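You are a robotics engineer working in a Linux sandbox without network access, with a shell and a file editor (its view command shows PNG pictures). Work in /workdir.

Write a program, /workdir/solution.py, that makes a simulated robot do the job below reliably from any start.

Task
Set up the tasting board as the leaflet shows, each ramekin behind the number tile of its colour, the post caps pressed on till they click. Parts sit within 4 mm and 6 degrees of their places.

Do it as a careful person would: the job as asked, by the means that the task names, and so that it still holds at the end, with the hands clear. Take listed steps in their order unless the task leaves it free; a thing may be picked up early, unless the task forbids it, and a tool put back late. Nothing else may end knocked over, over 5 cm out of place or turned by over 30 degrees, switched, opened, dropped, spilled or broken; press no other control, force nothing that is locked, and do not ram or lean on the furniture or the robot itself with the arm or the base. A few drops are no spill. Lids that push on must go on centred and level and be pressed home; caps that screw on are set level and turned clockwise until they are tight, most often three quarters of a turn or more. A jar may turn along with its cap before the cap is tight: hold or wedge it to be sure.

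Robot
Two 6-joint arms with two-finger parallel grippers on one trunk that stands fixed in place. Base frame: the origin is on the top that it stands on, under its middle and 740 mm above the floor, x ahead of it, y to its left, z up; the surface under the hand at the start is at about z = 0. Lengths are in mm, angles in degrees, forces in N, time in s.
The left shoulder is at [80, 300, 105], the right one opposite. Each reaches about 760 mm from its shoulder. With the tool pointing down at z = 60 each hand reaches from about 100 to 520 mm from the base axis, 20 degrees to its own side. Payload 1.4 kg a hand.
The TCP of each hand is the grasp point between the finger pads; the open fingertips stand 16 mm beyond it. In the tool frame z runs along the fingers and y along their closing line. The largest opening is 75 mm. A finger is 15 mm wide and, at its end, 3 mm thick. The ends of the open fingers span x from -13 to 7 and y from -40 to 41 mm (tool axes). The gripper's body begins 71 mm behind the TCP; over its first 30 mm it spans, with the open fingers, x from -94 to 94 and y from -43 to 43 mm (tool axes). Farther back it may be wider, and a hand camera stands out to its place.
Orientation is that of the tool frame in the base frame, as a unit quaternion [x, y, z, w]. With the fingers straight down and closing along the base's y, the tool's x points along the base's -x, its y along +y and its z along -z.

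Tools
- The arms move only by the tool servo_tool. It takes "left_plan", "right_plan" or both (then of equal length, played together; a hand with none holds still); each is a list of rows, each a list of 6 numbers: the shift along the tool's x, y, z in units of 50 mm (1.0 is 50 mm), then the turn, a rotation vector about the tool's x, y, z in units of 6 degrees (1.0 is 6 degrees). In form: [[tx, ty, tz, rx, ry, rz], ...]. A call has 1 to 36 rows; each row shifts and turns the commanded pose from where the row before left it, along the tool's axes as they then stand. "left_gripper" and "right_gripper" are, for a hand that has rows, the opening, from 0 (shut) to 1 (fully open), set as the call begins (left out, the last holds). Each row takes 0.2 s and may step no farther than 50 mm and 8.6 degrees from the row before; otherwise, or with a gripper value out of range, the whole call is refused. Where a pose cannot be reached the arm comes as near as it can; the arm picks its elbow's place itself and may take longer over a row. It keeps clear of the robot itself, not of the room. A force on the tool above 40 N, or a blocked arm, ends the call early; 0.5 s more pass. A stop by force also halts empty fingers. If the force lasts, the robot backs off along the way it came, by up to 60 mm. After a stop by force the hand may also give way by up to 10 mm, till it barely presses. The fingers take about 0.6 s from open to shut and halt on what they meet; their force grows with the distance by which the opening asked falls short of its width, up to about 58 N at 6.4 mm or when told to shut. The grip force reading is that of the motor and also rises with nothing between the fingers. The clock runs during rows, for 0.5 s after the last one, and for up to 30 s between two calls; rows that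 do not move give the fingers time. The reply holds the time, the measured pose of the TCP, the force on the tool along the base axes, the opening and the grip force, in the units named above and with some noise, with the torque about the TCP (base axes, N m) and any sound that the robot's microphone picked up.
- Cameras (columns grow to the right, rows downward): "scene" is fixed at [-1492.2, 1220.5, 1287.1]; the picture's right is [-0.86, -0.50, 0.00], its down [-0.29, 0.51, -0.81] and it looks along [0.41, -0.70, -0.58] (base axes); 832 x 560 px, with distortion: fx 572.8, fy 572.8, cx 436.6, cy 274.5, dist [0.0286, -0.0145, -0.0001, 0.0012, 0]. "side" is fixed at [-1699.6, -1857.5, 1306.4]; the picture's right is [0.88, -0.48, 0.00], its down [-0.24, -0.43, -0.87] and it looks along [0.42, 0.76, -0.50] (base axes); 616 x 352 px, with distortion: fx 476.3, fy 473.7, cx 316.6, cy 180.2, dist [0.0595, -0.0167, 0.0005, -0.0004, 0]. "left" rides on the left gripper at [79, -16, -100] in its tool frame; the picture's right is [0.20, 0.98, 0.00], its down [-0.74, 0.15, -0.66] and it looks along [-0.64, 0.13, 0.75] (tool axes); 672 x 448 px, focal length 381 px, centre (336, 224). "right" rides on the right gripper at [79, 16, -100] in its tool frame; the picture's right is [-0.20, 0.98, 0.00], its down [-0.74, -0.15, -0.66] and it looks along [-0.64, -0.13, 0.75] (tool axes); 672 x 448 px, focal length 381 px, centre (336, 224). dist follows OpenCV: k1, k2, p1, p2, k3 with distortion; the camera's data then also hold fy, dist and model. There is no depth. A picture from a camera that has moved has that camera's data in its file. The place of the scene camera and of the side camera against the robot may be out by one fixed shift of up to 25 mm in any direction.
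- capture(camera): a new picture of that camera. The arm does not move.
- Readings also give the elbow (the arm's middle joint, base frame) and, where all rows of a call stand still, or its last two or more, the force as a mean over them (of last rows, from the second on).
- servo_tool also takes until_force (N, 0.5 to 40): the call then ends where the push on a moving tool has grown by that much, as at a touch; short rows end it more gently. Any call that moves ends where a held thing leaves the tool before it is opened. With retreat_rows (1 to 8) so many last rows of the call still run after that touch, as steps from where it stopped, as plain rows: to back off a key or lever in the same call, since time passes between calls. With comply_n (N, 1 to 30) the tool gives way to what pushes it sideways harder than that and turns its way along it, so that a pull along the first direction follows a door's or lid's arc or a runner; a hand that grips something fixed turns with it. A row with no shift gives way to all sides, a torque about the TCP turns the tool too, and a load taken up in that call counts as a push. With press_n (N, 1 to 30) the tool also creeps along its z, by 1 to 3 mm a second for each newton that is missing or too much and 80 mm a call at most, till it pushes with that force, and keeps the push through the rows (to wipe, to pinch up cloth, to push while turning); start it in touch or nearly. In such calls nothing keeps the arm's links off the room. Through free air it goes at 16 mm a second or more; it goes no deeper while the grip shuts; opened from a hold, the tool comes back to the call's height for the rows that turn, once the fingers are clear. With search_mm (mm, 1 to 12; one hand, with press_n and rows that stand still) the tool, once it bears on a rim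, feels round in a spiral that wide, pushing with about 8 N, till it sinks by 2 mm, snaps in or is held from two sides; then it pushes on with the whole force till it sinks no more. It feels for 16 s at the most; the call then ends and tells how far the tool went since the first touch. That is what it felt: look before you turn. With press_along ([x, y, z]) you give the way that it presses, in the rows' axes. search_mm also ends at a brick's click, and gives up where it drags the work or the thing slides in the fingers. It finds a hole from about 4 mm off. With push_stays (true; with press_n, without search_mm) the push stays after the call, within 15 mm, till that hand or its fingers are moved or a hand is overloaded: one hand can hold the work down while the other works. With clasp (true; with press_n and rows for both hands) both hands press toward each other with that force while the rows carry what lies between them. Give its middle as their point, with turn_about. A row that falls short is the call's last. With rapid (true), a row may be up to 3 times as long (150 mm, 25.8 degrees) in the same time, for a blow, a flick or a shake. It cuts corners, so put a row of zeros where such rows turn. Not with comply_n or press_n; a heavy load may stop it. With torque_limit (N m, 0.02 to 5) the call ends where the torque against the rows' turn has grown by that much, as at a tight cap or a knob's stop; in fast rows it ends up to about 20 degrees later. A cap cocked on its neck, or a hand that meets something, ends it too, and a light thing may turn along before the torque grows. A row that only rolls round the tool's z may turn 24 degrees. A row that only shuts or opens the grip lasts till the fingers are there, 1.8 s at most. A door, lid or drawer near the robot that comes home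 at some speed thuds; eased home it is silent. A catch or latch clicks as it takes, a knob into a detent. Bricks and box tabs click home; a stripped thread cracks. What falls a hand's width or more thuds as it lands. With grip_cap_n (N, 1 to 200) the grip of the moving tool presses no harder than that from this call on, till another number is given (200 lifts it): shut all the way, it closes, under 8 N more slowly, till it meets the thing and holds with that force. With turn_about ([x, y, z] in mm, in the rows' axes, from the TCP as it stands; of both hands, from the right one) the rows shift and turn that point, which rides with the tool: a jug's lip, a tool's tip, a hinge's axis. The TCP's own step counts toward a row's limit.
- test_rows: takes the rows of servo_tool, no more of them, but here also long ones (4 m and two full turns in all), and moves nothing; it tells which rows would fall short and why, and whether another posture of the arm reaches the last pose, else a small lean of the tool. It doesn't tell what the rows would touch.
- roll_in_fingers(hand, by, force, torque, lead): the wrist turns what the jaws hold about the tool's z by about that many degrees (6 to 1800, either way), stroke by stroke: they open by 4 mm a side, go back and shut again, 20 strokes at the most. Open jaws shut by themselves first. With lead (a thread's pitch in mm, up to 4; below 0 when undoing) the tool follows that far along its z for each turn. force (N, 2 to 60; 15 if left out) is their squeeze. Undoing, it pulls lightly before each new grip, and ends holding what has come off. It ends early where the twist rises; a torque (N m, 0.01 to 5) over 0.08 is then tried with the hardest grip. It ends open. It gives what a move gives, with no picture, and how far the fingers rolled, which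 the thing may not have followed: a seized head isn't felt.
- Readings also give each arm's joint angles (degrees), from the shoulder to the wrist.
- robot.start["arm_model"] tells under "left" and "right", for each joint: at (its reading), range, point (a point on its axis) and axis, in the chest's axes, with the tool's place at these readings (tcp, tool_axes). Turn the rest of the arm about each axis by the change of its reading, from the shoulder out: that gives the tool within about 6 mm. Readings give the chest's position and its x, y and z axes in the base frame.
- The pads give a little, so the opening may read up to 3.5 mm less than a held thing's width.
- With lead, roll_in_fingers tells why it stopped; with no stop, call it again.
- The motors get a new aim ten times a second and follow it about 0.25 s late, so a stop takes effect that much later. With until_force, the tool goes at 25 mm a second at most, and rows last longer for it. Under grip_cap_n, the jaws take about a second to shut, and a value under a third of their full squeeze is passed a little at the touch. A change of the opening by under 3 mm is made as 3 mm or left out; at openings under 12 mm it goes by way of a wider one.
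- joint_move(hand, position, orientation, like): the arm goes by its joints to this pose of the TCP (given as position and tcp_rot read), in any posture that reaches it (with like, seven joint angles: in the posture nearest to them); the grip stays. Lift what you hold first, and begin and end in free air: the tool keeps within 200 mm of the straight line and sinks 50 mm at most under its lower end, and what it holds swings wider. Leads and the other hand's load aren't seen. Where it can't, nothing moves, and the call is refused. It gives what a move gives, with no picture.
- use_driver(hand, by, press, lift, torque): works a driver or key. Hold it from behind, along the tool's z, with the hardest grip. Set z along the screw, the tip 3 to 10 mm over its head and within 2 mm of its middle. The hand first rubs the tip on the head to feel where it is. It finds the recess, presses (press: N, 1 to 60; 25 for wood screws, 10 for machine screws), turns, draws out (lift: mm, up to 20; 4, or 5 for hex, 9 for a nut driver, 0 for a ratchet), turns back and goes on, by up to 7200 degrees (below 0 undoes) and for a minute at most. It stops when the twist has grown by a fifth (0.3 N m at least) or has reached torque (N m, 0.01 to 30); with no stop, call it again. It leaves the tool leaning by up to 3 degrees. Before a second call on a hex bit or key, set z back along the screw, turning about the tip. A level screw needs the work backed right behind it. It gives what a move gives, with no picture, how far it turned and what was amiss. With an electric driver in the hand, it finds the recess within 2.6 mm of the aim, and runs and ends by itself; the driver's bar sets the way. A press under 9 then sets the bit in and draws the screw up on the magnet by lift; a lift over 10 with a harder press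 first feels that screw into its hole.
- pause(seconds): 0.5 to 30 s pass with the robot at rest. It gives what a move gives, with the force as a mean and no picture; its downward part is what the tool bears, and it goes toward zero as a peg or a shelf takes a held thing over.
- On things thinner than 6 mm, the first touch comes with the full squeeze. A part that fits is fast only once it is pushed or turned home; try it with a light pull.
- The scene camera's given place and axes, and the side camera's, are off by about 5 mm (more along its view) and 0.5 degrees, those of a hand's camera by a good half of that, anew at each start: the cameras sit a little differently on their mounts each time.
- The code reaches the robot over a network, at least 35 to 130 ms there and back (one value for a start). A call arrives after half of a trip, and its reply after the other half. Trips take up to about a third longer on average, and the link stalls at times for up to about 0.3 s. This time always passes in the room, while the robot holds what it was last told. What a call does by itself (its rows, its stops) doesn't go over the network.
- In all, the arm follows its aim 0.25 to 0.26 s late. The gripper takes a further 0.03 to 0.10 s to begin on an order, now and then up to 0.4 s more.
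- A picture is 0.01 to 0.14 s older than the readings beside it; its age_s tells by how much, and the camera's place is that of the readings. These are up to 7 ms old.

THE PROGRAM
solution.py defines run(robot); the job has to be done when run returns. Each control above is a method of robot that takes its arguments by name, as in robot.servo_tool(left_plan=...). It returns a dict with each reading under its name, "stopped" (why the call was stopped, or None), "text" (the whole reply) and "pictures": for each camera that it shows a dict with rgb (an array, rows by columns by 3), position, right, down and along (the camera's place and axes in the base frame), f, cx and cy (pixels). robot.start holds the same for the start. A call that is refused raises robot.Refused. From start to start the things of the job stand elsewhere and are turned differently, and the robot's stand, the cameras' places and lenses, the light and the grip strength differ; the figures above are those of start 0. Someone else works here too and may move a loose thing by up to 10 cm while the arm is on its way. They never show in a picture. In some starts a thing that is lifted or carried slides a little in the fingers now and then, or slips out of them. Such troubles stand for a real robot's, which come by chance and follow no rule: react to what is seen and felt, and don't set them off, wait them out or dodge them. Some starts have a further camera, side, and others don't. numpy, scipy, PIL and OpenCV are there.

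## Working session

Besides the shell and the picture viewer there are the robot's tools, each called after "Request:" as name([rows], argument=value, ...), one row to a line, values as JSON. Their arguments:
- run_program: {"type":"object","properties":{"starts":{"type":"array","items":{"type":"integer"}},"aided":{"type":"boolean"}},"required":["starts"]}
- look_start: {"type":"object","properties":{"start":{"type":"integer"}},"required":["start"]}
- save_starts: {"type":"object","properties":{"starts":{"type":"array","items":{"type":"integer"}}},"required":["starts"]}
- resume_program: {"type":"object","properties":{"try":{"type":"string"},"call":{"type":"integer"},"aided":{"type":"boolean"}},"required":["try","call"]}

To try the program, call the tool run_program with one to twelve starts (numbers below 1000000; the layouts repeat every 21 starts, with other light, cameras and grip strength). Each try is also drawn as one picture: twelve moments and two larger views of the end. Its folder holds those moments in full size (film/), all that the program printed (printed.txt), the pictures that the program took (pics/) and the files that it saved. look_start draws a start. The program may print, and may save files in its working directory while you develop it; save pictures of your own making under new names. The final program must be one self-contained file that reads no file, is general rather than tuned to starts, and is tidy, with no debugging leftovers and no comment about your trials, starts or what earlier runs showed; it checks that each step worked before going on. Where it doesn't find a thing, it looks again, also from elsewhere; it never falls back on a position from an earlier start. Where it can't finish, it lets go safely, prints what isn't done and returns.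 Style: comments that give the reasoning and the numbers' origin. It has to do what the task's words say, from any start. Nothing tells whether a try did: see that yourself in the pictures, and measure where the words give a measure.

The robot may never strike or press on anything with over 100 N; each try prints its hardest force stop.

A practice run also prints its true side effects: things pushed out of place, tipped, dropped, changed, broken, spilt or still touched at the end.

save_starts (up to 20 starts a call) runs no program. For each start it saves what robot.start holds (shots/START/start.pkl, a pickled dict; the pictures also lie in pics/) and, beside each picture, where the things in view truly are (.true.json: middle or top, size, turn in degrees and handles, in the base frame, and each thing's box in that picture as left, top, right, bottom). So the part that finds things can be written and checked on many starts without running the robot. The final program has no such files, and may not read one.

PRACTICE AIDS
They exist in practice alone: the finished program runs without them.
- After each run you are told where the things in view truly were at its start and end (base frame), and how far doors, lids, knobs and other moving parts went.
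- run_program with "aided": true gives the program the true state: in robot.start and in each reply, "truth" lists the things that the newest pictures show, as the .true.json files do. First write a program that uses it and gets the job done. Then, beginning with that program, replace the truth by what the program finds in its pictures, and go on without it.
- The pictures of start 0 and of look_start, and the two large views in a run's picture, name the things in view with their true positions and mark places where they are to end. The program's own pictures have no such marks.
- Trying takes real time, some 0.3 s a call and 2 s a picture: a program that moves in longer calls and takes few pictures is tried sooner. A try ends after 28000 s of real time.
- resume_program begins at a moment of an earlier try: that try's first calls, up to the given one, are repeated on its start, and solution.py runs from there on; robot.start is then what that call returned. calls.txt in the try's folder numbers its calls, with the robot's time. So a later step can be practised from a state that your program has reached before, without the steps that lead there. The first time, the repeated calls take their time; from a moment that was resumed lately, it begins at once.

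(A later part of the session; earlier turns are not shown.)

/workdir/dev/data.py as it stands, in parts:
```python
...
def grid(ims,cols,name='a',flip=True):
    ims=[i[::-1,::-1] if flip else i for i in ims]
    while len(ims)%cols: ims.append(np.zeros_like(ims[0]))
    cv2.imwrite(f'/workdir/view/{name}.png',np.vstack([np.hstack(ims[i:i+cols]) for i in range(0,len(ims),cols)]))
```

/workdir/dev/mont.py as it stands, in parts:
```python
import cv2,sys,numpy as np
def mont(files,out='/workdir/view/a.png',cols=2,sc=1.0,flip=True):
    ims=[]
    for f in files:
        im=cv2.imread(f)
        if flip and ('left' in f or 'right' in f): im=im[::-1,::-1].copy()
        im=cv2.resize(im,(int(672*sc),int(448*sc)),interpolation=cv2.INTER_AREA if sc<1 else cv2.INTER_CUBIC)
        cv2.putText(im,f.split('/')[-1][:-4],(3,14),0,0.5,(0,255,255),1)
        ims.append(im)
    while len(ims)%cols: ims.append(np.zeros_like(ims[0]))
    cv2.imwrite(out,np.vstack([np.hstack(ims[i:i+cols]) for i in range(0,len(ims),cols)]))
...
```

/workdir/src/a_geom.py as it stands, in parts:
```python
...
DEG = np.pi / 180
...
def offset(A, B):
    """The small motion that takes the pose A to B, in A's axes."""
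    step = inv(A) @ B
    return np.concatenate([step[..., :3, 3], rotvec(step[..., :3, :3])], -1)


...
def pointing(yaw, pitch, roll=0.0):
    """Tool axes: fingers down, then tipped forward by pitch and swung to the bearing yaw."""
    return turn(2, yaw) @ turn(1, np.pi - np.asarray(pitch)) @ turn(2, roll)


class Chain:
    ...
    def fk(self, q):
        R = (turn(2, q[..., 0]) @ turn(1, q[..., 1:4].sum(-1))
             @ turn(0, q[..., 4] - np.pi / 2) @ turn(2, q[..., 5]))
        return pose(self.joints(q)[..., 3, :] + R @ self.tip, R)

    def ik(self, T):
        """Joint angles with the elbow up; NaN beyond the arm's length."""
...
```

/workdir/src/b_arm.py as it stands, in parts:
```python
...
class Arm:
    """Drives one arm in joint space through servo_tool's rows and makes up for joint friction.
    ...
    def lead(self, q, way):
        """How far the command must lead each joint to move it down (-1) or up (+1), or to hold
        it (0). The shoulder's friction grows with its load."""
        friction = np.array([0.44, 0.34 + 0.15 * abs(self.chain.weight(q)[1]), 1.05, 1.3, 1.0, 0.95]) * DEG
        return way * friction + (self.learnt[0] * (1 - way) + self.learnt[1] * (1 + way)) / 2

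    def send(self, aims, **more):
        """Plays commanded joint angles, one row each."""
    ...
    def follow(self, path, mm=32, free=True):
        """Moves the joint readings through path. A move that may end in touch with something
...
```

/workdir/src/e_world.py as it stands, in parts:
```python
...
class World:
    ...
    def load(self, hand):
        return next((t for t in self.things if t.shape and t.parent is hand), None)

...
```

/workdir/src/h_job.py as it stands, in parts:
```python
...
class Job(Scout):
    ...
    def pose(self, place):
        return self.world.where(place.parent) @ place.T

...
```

```bash
cd /workdir; cat > dev/brief.sh <<'E'
#!/bin/bash
# brief.sh run from to : compact log
awk -v a=$2 -v b=$3 '$1>=a && $1<=b' /workdir/runs/$1/log.txt | grep -v "travel \|let_go\| ease " | sed -E 's/ dq\[[^]]*\]//; s/ err\[[^]]*\]//; s/(LOOK . [^ ]+ [^ ]+ [^ ]+) .* (E\[)/\1 \2/; s/ +/ /g; s/truth in board/T/' | cut -c1-${4:-150}
E
chmod +x dev/brief.sh; dev/brief.sh 012_start7 224 330
```

```text
224 put left rail grip(w24 p18) at[ 0. 52. 73.]
224 make_room right
225 r follow n3 F [-1 0 -1] E[27.88 -276.38 -61.86 | -0.09 0.92 7.14]
226 TEXT stopped in row 6 (left hand): the held thing left the tool; the commanded pose is now the measured one ['stopped in row 6 (left hand): the he
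226 l follow n5 F [0 0 0] E[33.87 -246.13 -6.34 | 1.29 -0.54 7.34]
226 TROUBLE the left arm stopped: stopped in row 6 (left hand): the held thing left the tool; the commanded pose is now the measured one
226 seek rail
226 find rail
227 l follow n5 F [-1 4 -1] 
228 LOOK l tile0:66/92 tile3:69/81 tile1:65/76 board:57/66 tileS:51/57 postS:40/44 spoonS:25/29 ramekin3:20/21 
228 locate rail
228 locate -> (np.float64(0.95), array([103.4 , -47.38]))
228 ==== PLAN rail t=469 real=43 wait=41 pics=3
228 take left rail grip(w24 p17)
229 l follow n5 F [ 0 0 -2] 
230 l grip (39,) -> 39.1 F [-1 -1 0] 
231 LOOK l rail:80/102 tile3:74/92 board:84/87 post:67/75 ramekin3:53/65 tileS:48/59 postS:50/53 spoonS:28/30 tile0:21/27 
232 l follow n1 F [0 0 0] 
233 l follow n2 F [-1 2 -2] 
234 LOOK l rail:77/100 tile3:69/86 board:74/75 ramekin3:53/63 tileS:46/54 post:32/35 postS:26/26 tile0:19/25 spoonS:16/19 spoon:16/16 
235 l follow n1 F [2 1 0] 
236 l follow n1 F [ 0 -1 0] 
237 l follow n1 F [ 0 -1 0] 
238 l grip (0, 60) -> 23.1 F [ 0 -1 0] 
239 l follow n1 F [-1 0 -5] 
240 put left rail grip(w24 p17) at[ 0. 52. 73.]
241 l follow n5 F [ 4 -3 0] E[-3.11 0.26 32.79 | -0.53 0.89 0.42]
242 LOOK l ramekin2:84/99 tile1:72/88(s15) ramekin3:73/85(s12) E[-4.34 1.54 32.92 | -0.24 0.88 0.36] sig[0.33 0.43 0.59]
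242 T [ -4.88 53.86 112. ] yaw 180.0 est [ -4.25 53.56 111.92]
243 l follow n1 F [ 2 -2 0] E[0.65 -2.40 25.12 | -0.27 0.44 -0.30]
244 l follow n1 F [ 2 -2 0] E[0.01 -1.86 25.10 | -0.14 0.27 -0.21]
245 l follow n1 F [-2 2 -3] E[-0.97 -2.09 25.11 | -0.51 0.41 0.06]
246 LOOK l ramekin2:79/99 tile1:73/88 ramekin3:65/75 E[0.26 -2.56 25.43 | -0.27 0.31 -0.06] sig[0.28 0.36 0.49]
246 T [ 0.25 50.04 104. ] yaw 179.0 est [ 0.29 49.47 104.43]
246 watch left rail at[ 0. 52. 73.] 23
247 r follow n5 F [-2 0 0] E[0.26 -2.56 25.43 | -0.27 0.31 -0.06]
248 LOOK r board:121/144 tile2:71/84 post:69/80 E[0.61 -2.59 25.06 | -0.43 0.28 -0.07] sig[0.22 0.21 0.21]
248 T [ 0.25 50.04 104. ] yaw 179.0 est [ 0.64 49.45 104.06]
249 l follow n1 F [ 2 -3 1] E[-0.12 0.30 26.89 | 0.14 0.10 -0.01]
249 enter left rail at[ 0. 52. 73.] 23
250 l follow n1 F [-4 4 -5] E[0.25 -0.20 26.69 | 0.02 0.06 -0.15]
251 l follow n1 F [-2 2 -3] E[0.45 0.06 26.89 | 0.03 0.05 -0.09]
252 l follow n1 F [-1 0 -2] E[-0.25 -0.93 26.81 | -0.11 0.18 -0.10]
253 l follow n1 F [-2 2 0] E[-0.59 -1.46 16.65 | -1.13 1.10 0.09]
253 enter -> True
254 l follow n2 F [ 9 -9 4] E[-0.96 -0.22 1.80 | -0.15 -0.08 -0.18]
255 l push 4 F [-2 1 4] E[-0.96 -1.79 -1.45 | -0.37 -0.18 -0.26]
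256 LOOK l ramekin2:71/94 ramekin1:56/69 board:58/65 E[-0.44 -0.92 0.20 | -0.12 -0.36 -0.25] sig[0.39 0.39 0.53]
256 T [-0.82 52. 80. ] yaw 179.0 est [-0.48 51.1 79.2 ]
258 l grip (39,) -> 39.1 F [ 2 -2 0] E[-0.44 -0.92 0.20 | -0.12 -0.36 -0.25]
259 l follow n2 F [ 6 -5 3] E[-0.44 -0.92 0.20 | -0.12 -0.36 -0.25]
260 LOOK l ramekin2:71/103 rail:83/92 tile1:82/87 E[-0.98 -0.71 0.86 | 0.19 -0.15 -0.15] sig[0.35 0.43 0.73]
260 T [-0.82 52. 80. ] yaw 179.0 est [-1. 51.27 79.86]
260 ==== PLAN rail t=532 real=143 wait=138 pics=10
260 ==== PLAN cap t=532 real=143 wait=138 pics=10
260 take left cap grip(w20 p9)
261 l follow n5 F [ 2 -1 1] 
262 l grip (35.6,) -> 36.1 F [1 0 0] 
263 LOOK l cap:76/80 board:28/42 
264 l follow n2 F [ 0 -1 -1] 
265 LOOK l cap:71/80 board:20/22 
266 l follow n1 F [2 0 1] 
267 l follow n1 F [0 1 0] 
268 l follow n1 F [-2 -1 -1] 
269 l grip (0, 60) -> 19.9 F [-3 0 0] 
270 l follow n1 F [ 1 -1 -5] 
271 put left cap grip(w20 p9) at[-156. 52. 85.]
272 l follow n3 F [-1 0 -1] E[-0.82 0.71 21.02 | -0.27 0.39 -0.00]
273 LOOK l board:104/141 ramekin0:76/103(s10) rail:86/97 E[-0.41 2.31 21.46 | -0.03 -0.12 -0.00] sig[0.16 0.45 0.42]
274 l follow n1 F [ 0 1 -1] E[0.38 0.07 15.21 | 0.21 0.05 0.00]
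275 LOOK l board:109/143 ramekin0:77/100 rail:78/92 E[0.07 0.70 15.26 | 0.32 -0.27 0.00] sig[0.14 0.36 0.33]
275 watch left cap at[-156. 52. 85.] 11
276 r follow n1 F [-1 -2 -1] E[0.07 0.70 15.26 | 0.32 -0.27 0.00]
277 LOOK r board:109/113 rail:82/100 ramekin1:56/69(s15) E[0.13 0.70 15.18 | 0.32 0.53 -0.00] sig[0.14 0.21 0.16]
277 enter left cap at[-156. 52. 85.] 11
278 l follow n1 F [-5 3 -4] E[-0.25 -0.60 14.45 | -0.00 0.59 -0.00]
279 l follow n1 F [-3 1 -3] E[-0.26 -0.45 14.57 | -0.00 0.58 -0.00]
280 l follow n1 F [-1 1 -1] E[0.26 -0.58 14.66 | 0.00 0.59 0.00]
281 l follow n1 F [-5 4 -1] E[-0.10 -0.86 2.29 | -1.77 1.47 -0.00]
281 enter -> True
282 l follow n1 F [ 6 -5 4] E[-0.30 0.59 3.35 | 0.40 -0.14 0.00]
283 l push 4 F [-4 2 4] E[-0.15 -0.40 0.92 | 0.08 -0.15 -0.00]
283 press left cap at[-156. 52. 85.]
284 l push 8 F [-1 1 10] E[0.46 -0.93 0.35 | -0.12 -0.26 0.00]
285 TEXT None ['heard: snap']
285 l push 14 F [-4 3 14] E[0.48 -1.90 -1.91 | -0.63 -0.06 -0.00]
286 l push 20 F [-4 1 22] E[0.93 -2.55 -3.27 | -0.82 -0.04 -0.00]
287 l push 26 F [-3 2 25] E[-0.07 -4.62 -9.02 | -1.82 0.41 0.00]
288 l push 30 F [-5 3 30] E[0.38 -4.63 -10.38 | -2.00 0.41 -0.00]
288 press -> None
289 LOOK l board:72/157!(s27) rail:12/103! ramekin0:33/95!(s25) E[-0.13 0.72 -6.78 | -0.95 -0.28 0.00] sig[0.21 0.83 0.74]
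291 l grip (35.6,) -> 35.8 F [-2 1 1] E[-0.13 0.72 -6.78 | -0.95 -0.28 0.00]
292 l follow n2 F [-3 2 -3] E[-0.13 0.72 -6.78 | -0.95 -0.28 0.00]
293 LOOK l board:107/136(s17) rail:95/110(s14) ramekin0:76/101 E[0.53 0.75 -7.10 | -1.08 -0.28 0.00] sig[0.82 1.06 0.99]
293 ==== PLAN cap t=594 real=249 wait=243 pics=17
293 take left cap grip(w20 p9)
294 l follow n1 F [ 0 -1 0] 
295 LOOK l board:97/133 rail:98/110 ramekin0:74/103 tile0:83/88 tileS:75/79 tile3:77/78 tile2:86/89(s11) tile1:64/66 ramekin1:41/53 cap:13/41! post:18
295 regain cap
295 find board
295 locate board
295 locate -> (np.float64(0.79), array([332.8 , -21.44]))
295 TROUBLE the cap wasn't where it had been
295 ==== PLAN cap t=596 real=253 wait=246 pics=18
295 take left cap grip(w20 p9)
296 l follow n1 F [ 0 0 -1] 
297 LOOK l board:88/125 rail:93/110 ramekin0:76/103 tile0:83/87 tile3:77/79 tile2:71/73 tileS:69/73 tile1:64/66 ramekin1:43/55 cap:15/45! post:17/17 
297 regain cap
297 find board
297 locate board
297 locate -> (np.float64(0.77), array([332.75, -21.3 ]))
297 TROUBLE the cap wasn't where it had been
297 ==== PLAN cap t=599 real=258 wait=250 pics=19
297 take left cap grip(w20 p9)
298 l follow n1 F [1 0 1] 
299 LOOK l board:98/128 rail:95/111 ramekin0:76/102 tile0:83/87 tile2:80/81 tileS:75/78 tile3:78/78 tile1:62/65 ramekin1:41/54 cap:17/44! post:18/18 
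299 regain cap
299 find board
299 locate board
299 locate -> (np.float64(0.78), array([332.72, -21.52]))
299 TROUBLE the cap wasn't where it had been
299 ==== PLAN cap t=601 real=262 wait=253 pics=20
299 take left cap grip(w20 p9)
300 l follow n1 F [ 2 -1 1] 
301 LOOK l board:94/134 rail:93/108(s12) ramekin0:74/103 tile2:83/88 tile0:84/89 tileS:76/81 tile3:74/77 tile1:63/66 ramekin1:39/50 cap:12/31! post:19
301 regain cap
301 find board
301 locate board
301 locate -> (np.float64(0.8), array([332.54, -21.7 ]))
301 TROUBLE the cap wasn't where it had been
301 ==== PLAN cap t=604 real=266 wait=256 pics=21
301 take left cap grip(w20 p9)
302 l follow n1 F [ 0 0 -2] 
303 LOOK l board:102/136 rail:92/108 ramekin0:75/101 tile2:85/87 tile0:84/88 tileS:77/82 tile3:77/78 tile1:65/66 ramekin1:41/51 cap:11/44! post:18/18 
303 regain cap
303 find board
303 locate board
303 locate -> (np.float64(0.77), array([332.82, -21.38]))
303 TROUBLE the cap wasn't where it had been
303 ==== PLAN cap t=607 real=270 wait=259 pics=22
303 take left cap grip(w20 p9)
304 l follow n1 F [ 2 -1 1] 
305 LOOK l board:94/127 rail:97/111 ramekin0:79/104 tile0:84/87 tileS:69/73 tile3:75/77 tile2:72/74 tile1:64/66 ramekin1:40/53 cap:12/44! post:17/17 
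305 regain cap
305 find board
305 locate board
305 locate -> (np.float64(0.79), array([332.56, -21.52]))
305 TROUBLE the cap wasn't where it had been
305 ==== PLAN cap t=609 real=273 wait=262 pics=23
305 take left cap grip(w20 p9)
306 l follow n1 F [-1 1 0] 
307 LOOK l board:96/126 rail:99/111 ramekin0:77/101 tile0:83/88 tile2:81/82 tileS:74/80 tile3:76/78 tile1:62/65 ramekin1:43/54 cap:11/30! post:18/18 
307 regain cap
307 find board
307 locate board
307 locate -> (np.float64(0.79), array([332.52, -21.74]))
307 TROUBLE the cap wasn't where it had been
307 ==== PLAN cap t=612 real=277 wait=265 pics=24
307 take left cap grip(w20 p9)
308 l follow n1 F [ 2 -2 0] 
309 LOOK l board:99/134 rail:94/105 ramekin0:78/103 tile0:84/89 tile2:83/86 tileS:76/82 tile3:77/78 tile1:64/66 ramekin1:39/49 cap:15/35! post:18/18 r
309 regain cap
309 find board
309 locate board
309 locate -> (np.float64(0.78), array([332.52, -21.62]))
309 TROUBLE the cap wasn't where it had been
309 ==== PLAN cap t=615 real=281 wait=267 pics=25
309 take left cap grip(w20 p9)
310 l follow n1 F [ 0 0 -1] 
311 LOOK l board:94/130 rail:94/110 ramekin0:76/104 tile0:84/87 tile2:79/81 tileS:77/80 tile3:76/78 tile1:63/66 ramekin1:41/52 cap:12/31! post:18/18 
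311 regain cap
311 find board
311 locate board
311 locate -> (np.float64(0.76), array([332.53, -21.46]))
311 TROUBLE the cap wasn't where it had been
311 ==== PLAN cap t=617 real=284 wait=270 pics=26
311 take left cap grip(w20 p9)
312 l follow n1 F [ 3 -2 2] 
313 LOOK l board:101/131 rail:101/110 ramekin0:78/102 tile0:83/87 tileS:75/81 tile2:79/81 tile3:77/78 tile1:62/65 ramekin1:42/54 cap:13/33! post:18/18
313 regain cap
313 find board
313 locate board
313 locate -> (np.float64(0.79), array([332.6 , -21.59]))
313 TROUBLE the cap wasn't where it had been
313 ==== PLAN cap t=620 real=289 wait=274 pics=27
313 take left cap grip(w20 p9)
314 l follow n1 F [ 2 -1 0] 
315 LOOK l board:94/130 rail:98/110 ramekin0:76/103 tile0:83/87 tile2:80/81 tileS:74/81 tile3:76/78 tile1:62/65 ramekin1:42/53 cap:5/44! post:18/18 
315 regain cap
315 find board
315 locate board
315 locate -> (np.float64(0.77), array([332.52, -21.78]))
315 TROUBLE the cap wasn't where it had been
315 ==== PLAN spoon t=622 real=294 wait=278 pics=28
315 take right spoon grip(w24 p30)
316 r follow n5 F [ 3 -1 1] 
317 r grip (39,) -> 39.1 F [ 3 -2 1] 
318 LOOK r spoon:61/61(s11) spoon:22/22(s21) 
319 r follow n1 F [4 0 2] 
320 r follow n1 F [ 3 -2 1] 
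321 r follow n3 F [ 1 -1 0] 
322 LOOK r spoon:48/62 spoon:54/54(s10) spoonS:5/9! 
323 r follow n1 F [0 1 0] 
324 r grip (0, 60) -> 22.0 F [1 0 0] 
325 r follow n3 F [-11 3 -6] 
326 put right spoon grip(w24 p30) at[114. 52. 12.]
327 r follow n5 F [3 2 3] E[-3.26 -1.28 85.19 | 0.26 -0.05 0.59]
328 LOOK r spoonS:60/64 spoon:30/38 postS:11/12 E[-2.26 -1.51 85.01 | 0.51 -0.29 -0.75] sig[1.58 0.52 0.5 ]
328 T [110.36 48.88 163. ] yaw -1.0 est [111.41 49.91 162.49]
329 r follow n1 F [0 2 0] E[-2.45 -0.32 77.98 | 0.34 -0.09 -0.03]
330 r follow n1 F [ 1 0 -1] E[-1.63 -0.32 77.61 | 0.10 0.20 0.17]
```

```bash
cd /workdir; dev/brief.sh 012_start7 331 368; dev/brief.sh 012_start7 369 410 | grep -v follow | head -40
```

```text
331 LOOK r spoonS:60/63 spoon:19/26 postS:9/15! E[-1.53 -0.47 77.40 | 0.15 0.27 -0.04] sig[1.38 0.5 0.48]
331 T [112.29 50.95 156. ] yaw 0.0 est [112.78 51.37 154.88]
331 watch right spoon at[114. 52. 12.] 73
331 enter right spoon at[114. 52. 12.] 73
332 r follow n1 F [1 1 1] E[1.02 1.38 79.40 | 0.80 -0.03 -0.10]
333 r follow n1 F [ 1 0 -1] E[-1.94 -2.03 78.52 | 0.24 0.49 -0.31]
334 r follow n1 F [1 1 1] E[0.51 -0.21 78.53 | 0.51 -0.11 -0.12]
335 r follow n1 F [-3 -2 0] E[1.40 -0.26 65.95 | -1.27 -1.19 -0.30]
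335 enter -> True
336 r follow n4 F [4 2 3] E[0.96 -0.04 15.32 | -0.32 -0.31 0.03]
337 LOOK r rail:98/102 spoonS:65/66 postS:47/51 E[-0.74 0.75 15.59 | 0.08 -0.17 0.28] sig[1.16 0.26 0.27]
337 T [114.25 52.02 93. ] yaw 0.0 est [113.06 52.65 93.07]
337 watch right spoon at[114. 52. 12.] 12
337 enter right spoon at[114. 52. 12.] 12
338 r follow n1 F [4 3 2] E[-1.11 0.23 15.50 | 0.14 -0.24 0.20]
339 r follow n1 F [0 1 1] E[-0.22 -0.64 14.81 | 0.01 -0.40 0.15]
340 r follow n1 F [2 2 1] E[-1.02 0.22 15.06 | 0.06 -0.20 -0.03]
341 r follow n1 F [-3 -1 4] E[-0.41 -0.36 11.02 | -0.45 -0.68 -0.02]
341 enter -> False
342 LOOK r rail:97/99 spoonS:65/66 postS:46/53 E[-1.41 -1.32 11.94 | -0.35 -0.52 -0.10] sig[1.4 0.29 0.3 ]
342 T [113.29 50.98 89. ] yaw 0.0 est [112. 51.08 89.41]
343 r follow n1 F [ 0 2 -5] E[-0.04 -1.96 14.56 | -0.63 -0.56 -0.29]
345 r follow n1 F [2 1 2] E[-0.50 1.04 16.08 | 0.08 0.12 -0.02]
346 LOOK r rail:101/104 spoonS:64/65 postS:44/51 E[-0.37 0.86 15.74 | 0.19 0.14 0.04] sig[1.2 0.26 0.27]
346 T [115.25 52.05 93. ] yaw 0.0 est [113.79 52.64 93.22]
346 watch right spoon at[114. 52. 12.] 12
346 enter right spoon at[114. 52. 12.] 12
347 r follow n1 F [-3 -2 5] E[0.89 -0.62 10.81 | -0.59 -0.20 -0.10]
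347 enter -> False
348 LOOK r rail:99/102 spoonS:64/65 postS:46/55 E[0.57 -1.71 12.08 | -0.63 -0.14 -0.09] sig[1.37 0.29 0.29]
348 T [116.29 51.09 89. ] yaw 0.0 est [114.41 51.01 89.55]
349 r follow n1 F [ 0 2 -5] E[0.42 -1.54 15.78 | -0.59 0.13 -0.23]
351 LOOK r rail:95/100(s12) spoonS:64/64 postS:44/55 E[0.47 -1.96 14.61 | -0.71 0.01 -0.22] sig[1.16 0.26 0.26]
351 T [116.32 50.09 92. ] yaw 0.0 est [114.48 50.86 92.08]
351 watch right spoon at[114. 52. 12.] 12
351 enter right spoon at[114. 52. 12.] 12
352 r follow n1 F [1 1 0] E[-0.54 -0.31 14.80 | -0.27 0.15 -0.17]
353 r follow n1 F [2 1 2] E[-1.51 1.94 15.43 | 0.09 0.19 0.17]
354 r follow n1 F [2 1 1] E[-0.75 1.30 15.21 | -0.02 0.23 -0.16]
355 r follow n1 F [-4 -2 2] E[-0.36 0.45 11.47 | -0.59 -0.14 -0.15]
355 enter -> False
356 LOOK r rail:99/102 spoonS:65/66 postS:46/55 E[0.45 -1.03 12.23 | -0.62 -0.11 -0.56] sig[1.35 0.29 0.29]
356 T [116.25 52.09 89. ] yaw 0.0 est [114.33 51.68 89.7 ]
357 r follow n1 F [-1 -3 -4] E[-0.17 -2.52 15.29 | -0.57 -0.44 -0.46]
359 LOOK r rail:99/100 spoonS:65/66 postS:44/54 E[0.55 -2.10 15.15 | -0.54 -0.35 -0.54] sig[1.14 0.26 0.26]
359 T [116.29 51.09 92. ] yaw 0.0 est [114.15 50.52 92.62]
359 watch right spoon at[114. 52. 12.] 12
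359 enter right spoon at[114. 52. 12.] 12
360 r follow n1 F [3 1 0] E[-0.22 -1.16 15.72 | -0.39 -0.37 -0.17]
361 r follow n1 F [ 0 0 -1] E[-0.00 0.67 16.05 | -0.17 -0.33 -0.28]
362 r follow n1 F [1 2 1] E[-0.12 0.40 15.88 | -0.15 -0.38 0.18]
363 r follow n1 F [-2 -2 3] E[0.34 0.20 11.51 | -0.77 -0.82 0.18]
363 enter -> False
364 LOOK r rail:100/105 spoonS:66/66 postS:44/51 E[0.08 -0.70 12.16 | -0.91 -0.69 0.24] sig[1.37 0.28 0.28]
364 T [115.22 53.05 89. ] yaw 0.0 est [113.29 52.33 89.63]
365 r follow n1 F [ 2 0 -5] E[0.54 -1.79 15.37 | -0.92 -0.72 0.35]
367 r follow n1 F [1 1 0] E[0.66 0.40 15.99 | -0.01 -0.05 0.06]
368 LOOK r rail:100/102 spoonS:63/65 postS:41/49 E[0.09 0.76 16.05 | 0.38 0.04 0.19] sig[1.15 0.25 0.26]
368 T [116.25 52.09 93. ] yaw 0.0 est [114.14 52.32 93.53]
368 watch right spoon at[114. 52. 12.] 12
368 enter right spoon at[114. 52. 12.] 12
372 enter -> False
373 LOOK r rail:101/103 spoonS:66/66 postS:44/53 E[0.77 -1.06 12.23 | -0.53 -0.40 -0.05] sig[1.34 0.28 0.28]
373 T [116.29 51.09 89. ] yaw 0.0 est [114.32 51.54 89.71]
377 LOOK r rail:101/104 spoonS:65/65 postS:42/52 E[-0.08 0.70 15.41 | 0.33 0.04 0.02] sig[1.14 0.25 0.26]
377 T [116.25 52.09 93. ] yaw 0.0 est [113.97 52.32 92.89]
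377 watch right spoon at[114. 52. 12.] 12
377 enter right spoon at[114. 52. 12.] 12
381 enter -> False
382 LOOK r rail:102/104 spoonS:65/65 postS:43/50 E[-0.35 0.14 12.23 | -0.31 0.03 0.10] sig[1.34 0.29 0.28]
382 T [116.22 53.09 89. ] yaw 0.0 est [113.69 52.49 89.71]
386 LOOK r rail:101/104 spoonS:65/66 postS:41/51 E[0.24 -0.39 14.76 | -0.03 0.17 0.14] sig[1.13 0.25 0.25]
386 T [116.29 51.09 92. ] yaw 0.0 est [114.44 51.65 92.23]
386 watch right spoon at[114. 52. 12.] 12
386 enter right spoon at[114. 52. 12.] 12
390 enter -> False
391 LOOK r rail:101/104 spoonS:65/65 postS:46/52 E[0.15 -0.59 12.30 | -0.35 0.10 -0.06] sig[1.35 0.28 0.28]
391 T [116.25 52.09 89. ] yaw 0.0 est [114.27 51.81 89.77]
396 LOOK r rail:97/100 spoonS:65/65 postS:42/52 E[0.40 -0.76 14.88 | 0.03 0.01 0.08] sig[1.13 0.25 0.26]
396 T [116.29 51.09 92. ] yaw 0.0 est [114.41 51.2 92.36]
396 watch right spoon at[114. 52. 12.] 12
396 enter right spoon at[114. 52. 12.] 12
400 enter -> False
401 LOOK r rail:101/104 spoonS:64/66 postS:42/53 E[0.64 -1.06 12.29 | -0.45 -0.20 -0.11] sig[1.34 0.28 0.28]
401 T [116.29 51.09 89. ] yaw 0.0 est [114.42 51.45 89.77]
403 TROUBLE the spoon doesn't go in
403 Traceback (most recent call last):
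403 END t=762 real=549 wait=529 pics=48
```

```bash
cd /workdir; cat > solution.py <<'E'
import sys; sys.path[:0]=['/workdir/dev','/workdir/src']
from b_arm import *
def run(robot):
    A=Arm(robot,'right')
    def show(r):
        print(r['t'],r['right_position'],r['right_ft_force'],r['right_joint angles'],r['stopped'],[l for l in r['text'].split('\n') if l and not l.startswith(('t:','left_','right_','chest'))])
    def tr():
        t=robot.capture(camera='right')['truth'];t=t['things'] if isinstance(t,dict) else t
        print([(x['name'][-5:],x['centre']) for x in t if x['name'] in('tasting spoon','spoon rail','tasting board') and x['centre'][1]>-250])
    show(robot.start)
    R=A.chain.fk(A.q)[:3,:3]
    show(robot.servo_tool(right_plan=[[0]*6]*3,press_n=4,search_mm=4,press_along=(R.T@[0,0,-1]).tolist()));tr()
    show(robot.servo_tool(right_plan=[[0]*6]*3))
E
```

```text
(no output)
```

Request:
resume_program(try="012_start7", call=400, aided=true)

```text
start 7: the program ran to its end; ended at 769 s after 3 calls; force stops 0; side effects: flight spoon3 is still touched; picture: runs/013_start7/film.png
truly, at the start (base frame, mm): tasting board middle [334.0, -21.0, 12.0], turned -92.0 degrees; tasting ramekin middle [390.0, 204.0, 17.0], turned -92.0 degrees; number tile middle [210.0, 0.0, 23.0], turned -98.0 degrees; tasting spoon middle [339.0, -400.0, 70.0], turned -86.0 degrees; tasting ramekin middle [301.0, 211.0, 17.0], turned -94.0 degrees; number tile middle [190.0, -143.0, 23.0], turned -98.0 degrees; tasting spoon middle [399.0, -395.0, 70.0], turned -86.0 degrees; tasting ramekin middle [434.0, 309.0, 17.0], turned -66.0 degrees; number tile middle [220.0, 71.0, 23.0], turned -98.0 degrees; tasting spoon middle [459.0, -391.0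, 70.0], turned -86.0 degrees; tasting ramekin middle [285.0, 300.0, 17.0], turned -85.0 degrees; number tile middle [200.0, -71.0, 23.0], turned -98.0 degrees; tasting spoon middle [519.0, -386.0, 70.0], turned -86.0 degrees; rail post middle [335.0, -293.0, 49.0], turned -96.0 degrees; rail post middle [406.0, -301.0, 49.0], turned -96.0 degrees; spoon rail middle [108.0, -41.0, 6.0], turned 95.0 degrees
truly, at the end (base frame, mm): tasting board middle [331.0, -20.0, 12.0], turned -91.0 degrees; tasting ramekin middle [328.0, 94.0, 33.0], turned -109.0 degrees; number tile middle [210.0, 0.0, 23.0], turned -98.0 degrees; tasting spoon middle [339.0, -400.0, 70.0], turned -86.0 degrees; tasting ramekin middle [326.0, 17.0, 33.0], turned -125.0 degrees; number tile middle [190.0, -143.0, 23.0], turned -98.0 degrees; tasting spoon middle [399.0, -395.0, 70.0], turned -86.0 degrees; tasting ramekin middle [325.0, -58.0, 33.0], turned -112.0 degrees; number tile middle [220.0, 71.0, 23.0], turned -98.0 degrees; tasting spoon middle [459.0, -391.0, 70.0], turned -86.0 degrees; tasting ramekin middle [323.0, -135.0, 33.0], turned -148.0 degrees; number tile middle [200.0, -71.0, 23.0], turned -98.0 degrees; tasting spoon middle [356.0, -140.0, 62.0], turned -91.0 degrees; rail post middle [387.0, 134.0, 53.0], turned -2.0 degrees; rail post middle [380.0, -177.0, 53.0], turned -91.0 degrees; spoon rail middle [362.0, -19.0, 36.0], turned 87.0 degrees
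758.9 [382.6, -142.6, 134.9] [-2.5, -1.7, 0.4] [29.4, 5.9, 0.0, 97.1, 53.9, 104.5, 28.8] None ["right joints allow a turn about the tool's z of: [90.0, -150.0]"]
767.8 [394.0, -137.9, 94.4] [-0.3, -0.3, 1.0] [28.1, 11.2, 0.0, 99.5, 48.5, 102.2, 28.6] stopped in row 3 (right hand): it sank and bears again, or is held from two sides; the commanded pose is now the measured one ["right joints allow a turn about the tool's z of: [90.0, -150.0]", 'the right tool went since the first touch: [13.7, 4.7, -24.9]', 'stopped in row 3 (right hand): it sank and bears again, or is held from two sides; the commanded pose is now the measured one']
[('board', [331.0, -20.0, 12.0]), ('spoon', [356.0, -140.0, 62.0]), (' rail', [362.0, -19.0, 36.0])]
769.2 [394.1, -137.8, 94.5] [-0.4, 0.3, -0.7] [28.2, 11.2, 0.0, 99.5, 48.5, 102.2, 28.6] None ["right joints allow a turn about the tool's z of: [90.0, -150.0]"]
```

View /workdir/runs/013_start7/film.png

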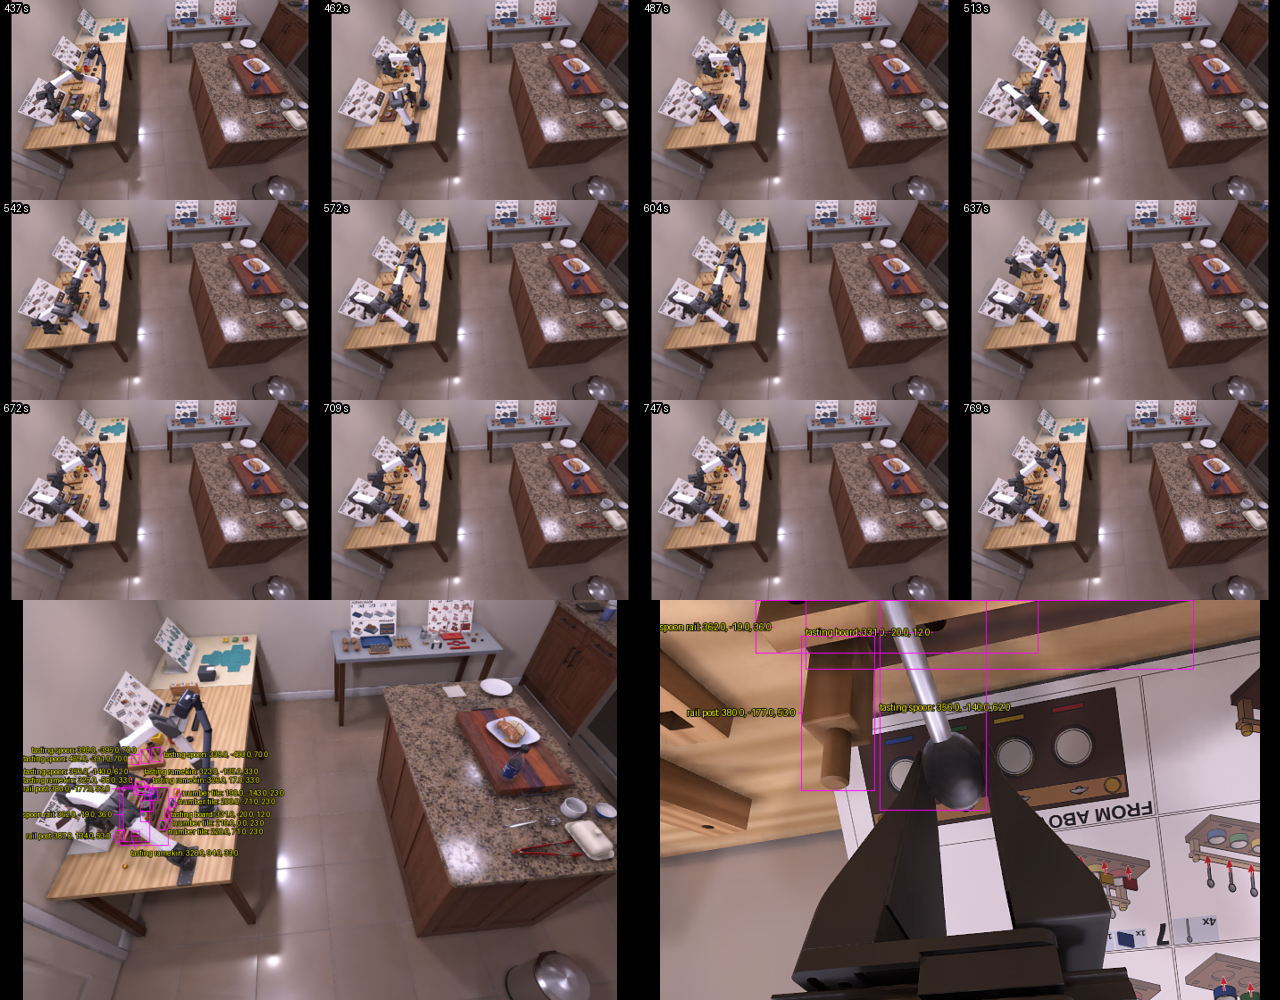

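```bash
cd /workdir; ls runs/013_start7/* | head -30; for n in 213 226 240 260 400; do sed -n ${n}p runs/012_start7/calls.txt;  sed -n ${n}p runs/013_start7/calls.txt; done
```

```text
runs/013_start7/calls.txt
runs/013_start7/film.png
runs/013_start7/printed.txt
runs/013_start7/solution.py

runs/013_start7/film:
00_437s.png
01_462s.png
02_487s.png
03_513s.png
04_542s.png
05_572s.png
06_604s.png
07_637s.png
08_672s.png
09_709s.png
10_747s.png
11_769s.png

runs/013_start7/pics:
451_right.json
451_right.png
213 436.9 s capture
213 436.9 s capture
226 464.7 s servo_tool
226 466.7 s servo_tool
240 491.0 s servo_tool
240 493.1 s servo_tool
260 532.3 s capture
260 532.0 s capture
400 758.5 s servo_tool
400 758.9 s servo_tool
```

```bash
cd /workdir/dev; cat > mv.py <<'E'
import pickle,sys
sys.path[:0]=['/workdir/dev','/workdir/src']
from b_arm import *
np.set_printoptions(precision=2,suppress=True,linewidth=200)
def moves(run):
    f=open(f'/workdir/runs/{run}/moves.pkl','rb');out=[]
    while 1:
        try: out.append(pickle.load(f))
        except EOFError: return out
E
cat > t29.py <<'E'
from mv import *
import matplotlib;matplotlib.use('Agg');import matplotlib.pyplot as plt
M=moves('012_start7');fig,ax=plt.subplots(6,1,figsize=(15,14))
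for d in M:
    if d['action']!='follow' or d['stopped']: continue
    free=d['k'].get('free',True);aim=d['sent'][0];path=np.array([d['q0'],*d['a'][0]])
    same=[i for i in range(1,len(aim)) if np.allclose(aim[i],aim[i-1])];top=aim[same[-1]]
    for j in range(6):
        dq=np.diff(path[:,j]);dq=dq[np.abs(dq)>0.01*DEG];w=np.sign(dq[-1]) if len(dq) else 0
        big=abs(d['q'][j]-d['q0'][j])/DEG
        if free:
            ax[j].plot(d['n'],(top[j]-d['q'][j])/DEG,'o' if big>2 else ('s' if big>.12 else 'x'),c={1:'r',-1:'b',0:'k'}[w],ms=6 if big>2 else 4)
            if w: ax[j].plot(d['n'],(aim[-1][j]-d['q'][j])/DEG,'.',c='gray')
for a in ax: a.grid()
plt.tight_layout();plt.savefig('/workdir/view/a.png',dpi=80)
E
python t29.py 2>&1 | tail -3
```

```text
    import matplotlib;matplotlib.use('Agg');import matplotlib.pyplot as plt
    ^^^^^^^^^^^^^^^^^
ModuleNotFoundError: No module named 'matplotlib'
```

View /workdir/view/a.png

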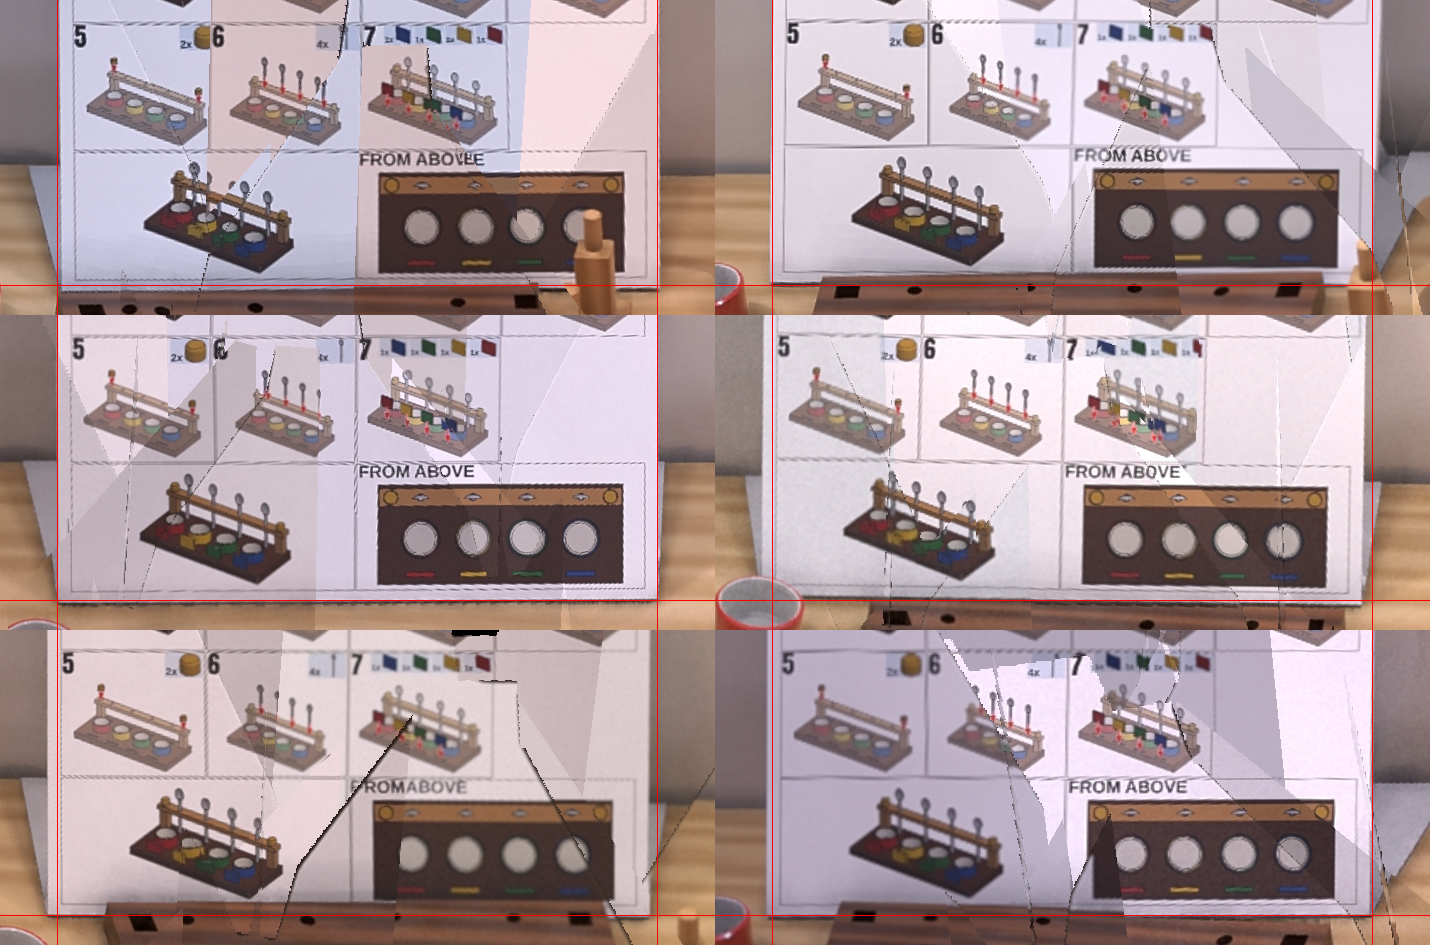

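```bash
cd /workdir/dev; cat > t29.py <<'E'
from mv import *
M=moves(sys.argv[1]);lo,hi=map(int,sys.argv[2:4])
for d in M:
    if d['action']!='follow' or d['stopped'] or not lo<=d['n']<=hi: continue
    free=d['k'].get('free',True);aim=d['sent'][0];path=np.array([d['q0'],*d['a'][0]])
    same=[i for i in range(1,len(aim)) if np.allclose(aim[i],aim[i-1],atol=1e-9,rtol=0)];top=aim[same[-1]];s=''
    for j in range(6):
        dq=np.diff(path[:,j]);dq=dq[np.abs(dq)>0.01*DEG];w=np.sign(dq[-1]) if len(dq) else 0
        s+='|%5.2f %5.2f %5.2f'%(np.clip((path[-1,j]-path[0,j])/DEG,-9,9),np.clip((d['q'][j]-d['q0'][j])/DEG,-9,9),(top[j]-d['q'][j])/DEG)
    print(d['n'],d['hand'][0],'f' if free else 'T',s)
E
python t29.py 012_start7 229 281
```

```text
229 l f |-5.23 -5.14 -0.67| 9.00  9.00  0.58|-9.00 -9.00 -0.89| 9.00  9.00 -0.77|-9.00 -9.00 -1.24|-9.00 -9.00 -0.84
232 l f |-0.04 -0.06 -0.56|-0.38  0.02 -1.73| 1.04  0.57  1.26|-0.10  0.06 -1.08|-0.28 -0.05 -1.15|-0.39 -0.13 -1.11
233 l f |-0.03 -0.08 -0.52| 1.48  1.44  0.97| 2.01  2.42  0.85|-3.53 -3.44 -1.16|-0.24 -0.17 -1.22|-0.30 -0.29 -1.12
235 l f | 0.04  0.39  0.40| 0.46  0.44  0.99| 0.22  0.42  0.91|-1.15 -1.11 -1.15|-0.20 -0.00 -1.42|-0.02 -0.03 -1.11
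236 l f |-0.38 -0.37 -0.53| 0.03  0.11  0.91|-0.18 -0.84 -1.04|-0.04  0.06 -1.24|-0.19 -0.40 -1.22| 0.01  0.04  1.02
237 l f |-0.03  0.21 -0.77|-0.12 -0.04 -1.83| 0.67  0.74  0.83|-0.09 -0.26 -1.07| 0.34  0.41  1.06|-0.03 -0.20 -0.94
239 l T | 0.12  0.29  0.23|-0.99 -0.93 -1.89|-1.73 -1.40 -1.37| 2.78  3.24  1.33| 0.01  0.08  1.00| 0.10  0.53  0.58
241 l f | 9.00  9.00  0.32| 9.00  9.00  0.67|-9.00 -9.00 -0.37| 9.00  9.00  0.81| 9.00  9.00 -1.06| 9.00  9.00  1.14
243 l f |-0.47 -0.77 -0.47|-0.90 -0.66 -2.54| 2.82  2.82  0.83|-2.74 -2.50 -1.31| 0.50  0.35  1.21|-0.08 -0.04 -0.98
244 l f | 0.45  0.21  0.64|-0.22 -0.32 -2.45|-0.01  0.55 -0.66|-0.27 -0.44 -0.99| 0.13  0.03  1.31|-0.01  0.02 -1.01
245 l f | 0.24  0.17  0.71| 0.13  0.27  1.25|-0.56 -0.40 -1.19| 0.27  0.59  1.47| 0.10  0.11  1.31|-0.06 -0.20 -0.86
247 r f | 9.00  9.00 -0.46| 9.00  8.61  2.02| 9.00  9.00  0.36|-9.00 -9.00 -2.29| 9.00  9.00 -1.19| 7.49  7.84  0.29
249 l f | 0.23  0.19  0.74|-0.22 -0.22 -2.45|-0.08 -0.04 -1.23|-0.31 -0.37 -0.93|-0.22 -0.39 -1.04| 0.26  0.26  1.01
250 l f | 0.00 -0.05  0.19| 0.00  0.06 -0.66| 0.00 -0.05 -0.15| 0.02  0.10  1.39| 0.25  0.24  1.32|-0.07  0.09 -1.02
251 l f | 0.00  0.01  0.13| 0.00  0.09 -0.69| 0.00 -0.18 -0.02|-0.02  0.09 -1.03|-0.20 -0.02 -1.22|-0.18 -0.07 -1.13
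252 l f | 0.00 -0.04  0.18| 0.00 -0.10 -0.50| 0.00  0.14 -0.34| 0.10  0.18  1.31|-0.17 -0.01 -1.38|-0.10 -0.01 -1.22
253 l T | 0.00 -0.06  0.20| 1.60  1.22  1.66| 0.00  0.28 -0.48| 0.00 -0.26  0.39| 0.00 -0.05  0.02| 0.00 -0.25  0.14
254 l T | 0.10  0.25  0.60|-2.33 -2.39 -2.39| 7.90  7.34  1.38|-7.17 -6.51 -1.69| 0.12  0.34  1.10| 0.14  0.43  0.72
259 l f | 0.45  0.40  0.79| 0.11 -0.13  1.46|-4.91 -5.29 -0.85| 5.02  4.94  1.38| 0.14  0.16  1.30| 0.41  0.57  0.85
261 l f | 9.00  9.00 -0.39|-9.00 -9.00  0.71| 9.00  9.00  1.08|-9.00 -9.00 -1.25|-9.00 -9.00 -1.10|-9.00 -9.00 -0.48
264 l f | 0.55  0.68  0.66| 1.98  1.49  1.23| 3.07  3.45  0.55|-5.24 -5.51 -0.86| 0.55  0.93  0.92| 0.87  0.69  1.04
266 l f | 0.02 -0.18  0.87| 0.91  0.97  1.17| 0.36  0.35  0.78|-0.96 -1.05 -0.92|-0.55 -0.35 -1.47| 0.18 -0.02  1.24
267 l f | 0.19  0.35  0.71|-0.08 -0.38 -1.47| 0.02  0.50  0.30| 0.21 -0.00  1.55|-0.20 -0.13 -1.54| 0.21  0.36  1.09
268 l f |-0.27 -0.12 -0.55| 0.33  0.02  1.48|-0.48  0.00 -1.56| 0.21 -0.01  1.77|-0.07 -0.13 -1.49|-0.19  0.02 -1.14
270 l T | 0.01  0.24  0.49|-1.05 -1.19 -1.31|-1.84 -1.77 -1.64| 2.98  2.97  1.78| 0.00 -0.08 -0.20| 0.01  0.02  1.08
272 l f |-9.00 -9.00 -0.52| 9.00  9.00  1.29|-9.00 -9.00 -1.41| 9.00  9.00  1.66| 9.00  9.00  1.16| 9.00  9.00  1.20
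274 l f |-0.35 -0.46 -0.42|-0.64 -0.75 -1.70| 2.34  2.42  0.21|-1.84 -2.07 -0.68|-0.30 -0.47 -1.32|-0.23 -0.53 -0.83
276 r f | 9.00  9.00 -0.45| 9.00  9.00  1.72|-9.00 -9.00 -1.11| 9.00  9.00  0.01| 9.00  9.00  1.21| 9.00  9.00  0.10
278 l f |-0.04 -0.03 -0.44| 0.02  0.05  1.57| 0.02  0.15  0.14| 0.19  0.19  1.72| 0.17  0.13  1.06|-0.06 -0.02 -0.87
279 l f | 0.00  0.03  0.10| 0.00  0.03 -0.09| 0.00 -0.07 -0.62|-0.22  0.03 -0.92|-0.00  0.00 -0.14|-0.03 -0.05 -0.85
280 l f | 0.00 -0.10  0.24| 0.00  0.03 -0.09| 0.00 -0.06 -0.62|-0.20  0.03 -1.15| 0.08 -0.01  1.15|-0.03 -0.02 -0.85
281 l T | 0.00  0.05  0.09| 2.00  1.97  1.63| 0.00  0.21 -0.89| 0.00 -0.25  0.53| 0.00  0.08 -0.16| 0.00  0.09  0.05
```

```bash
cd /workdir; cat > solution.py <<'E'
import sys,time; sys.path[:0]=['/workdir/dev','/workdir/src']
from b_arm import *
np.set_printoptions(precision=2,suppress=True,linewidth=200)
def run(robot):
    t0=time.time()
    A=Arm(robot,'left');rng=np.random.default_rng(0);C=A.chain
    A.follow([C.ik(pose([390,292,150],pointing(0,8*DEG))),C.ik(pose([340,200,150],pointing(-10*DEG,15*DEG)))])
    q0=A.q.copy();W=np.array([0,0,0,1,1,1.]);ALL=np.ones(6);S=np.array([0,1,0,1,1,1.])
    def approach(m,back,n,hold=2):
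        def f(q):
            b=q-m*back*DEG
            return [b+A.lead(q,-m)]*2+list(np.linspace(b+A.lead(q,m),q+A.lead(q,m),n+1)[1:])+[q+A.lead(q,m)]*hold+[q+A.lead(q,0)]
        return f
    def degauss(m,hi,lo,n,rep):
        def f(q):
            return [q+m*(A.lead(q,1)-A.lead(q,0)+a*DEG)*(-1)**i+A.lead(q,0) for i,a in enumerate(np.linspace(hi,lo,n)) for _ in range(rep)]+[q+A.lead(q,0)]
        return f
    for nm,m,f in (('w.8/2',W,approach(W,.8,2)),('w.8/6',W,approach(W,.8,6)),('w2/1',W,approach(W,2,1)),('w.8/1',W,approach(W,.8,1)),('w2/4',W,approach(W,2,4)),('wdeg',W,degauss(W,.9,-.4,10,2)),('wdeg1',W,degauss(W,2,-.4,14,1)),
                   ('all1/1',ALL,approach(ALL,1,1)),('all1/3',ALL,approach(ALL,1,3)),('alldeg',ALL,degauss(ALL,.9,-.3,10,2))):
        E=[];Q=[]
        for k in range(11):
            q=q0+m*rng.uniform(-.3,.3,6)*DEG
            A.send(np.array(f(q)));E.append(offset(C.fk(q),C.fk(A.q))/[1,1,1,DEG,DEG,DEG]);Q.append((A.q-q)/DEG)
        print(nm,np.std(E[1:],0),np.std(Q[1:],0))
    print(time.time()-t0,time.ctime())
E
```

```text
(no output)
```

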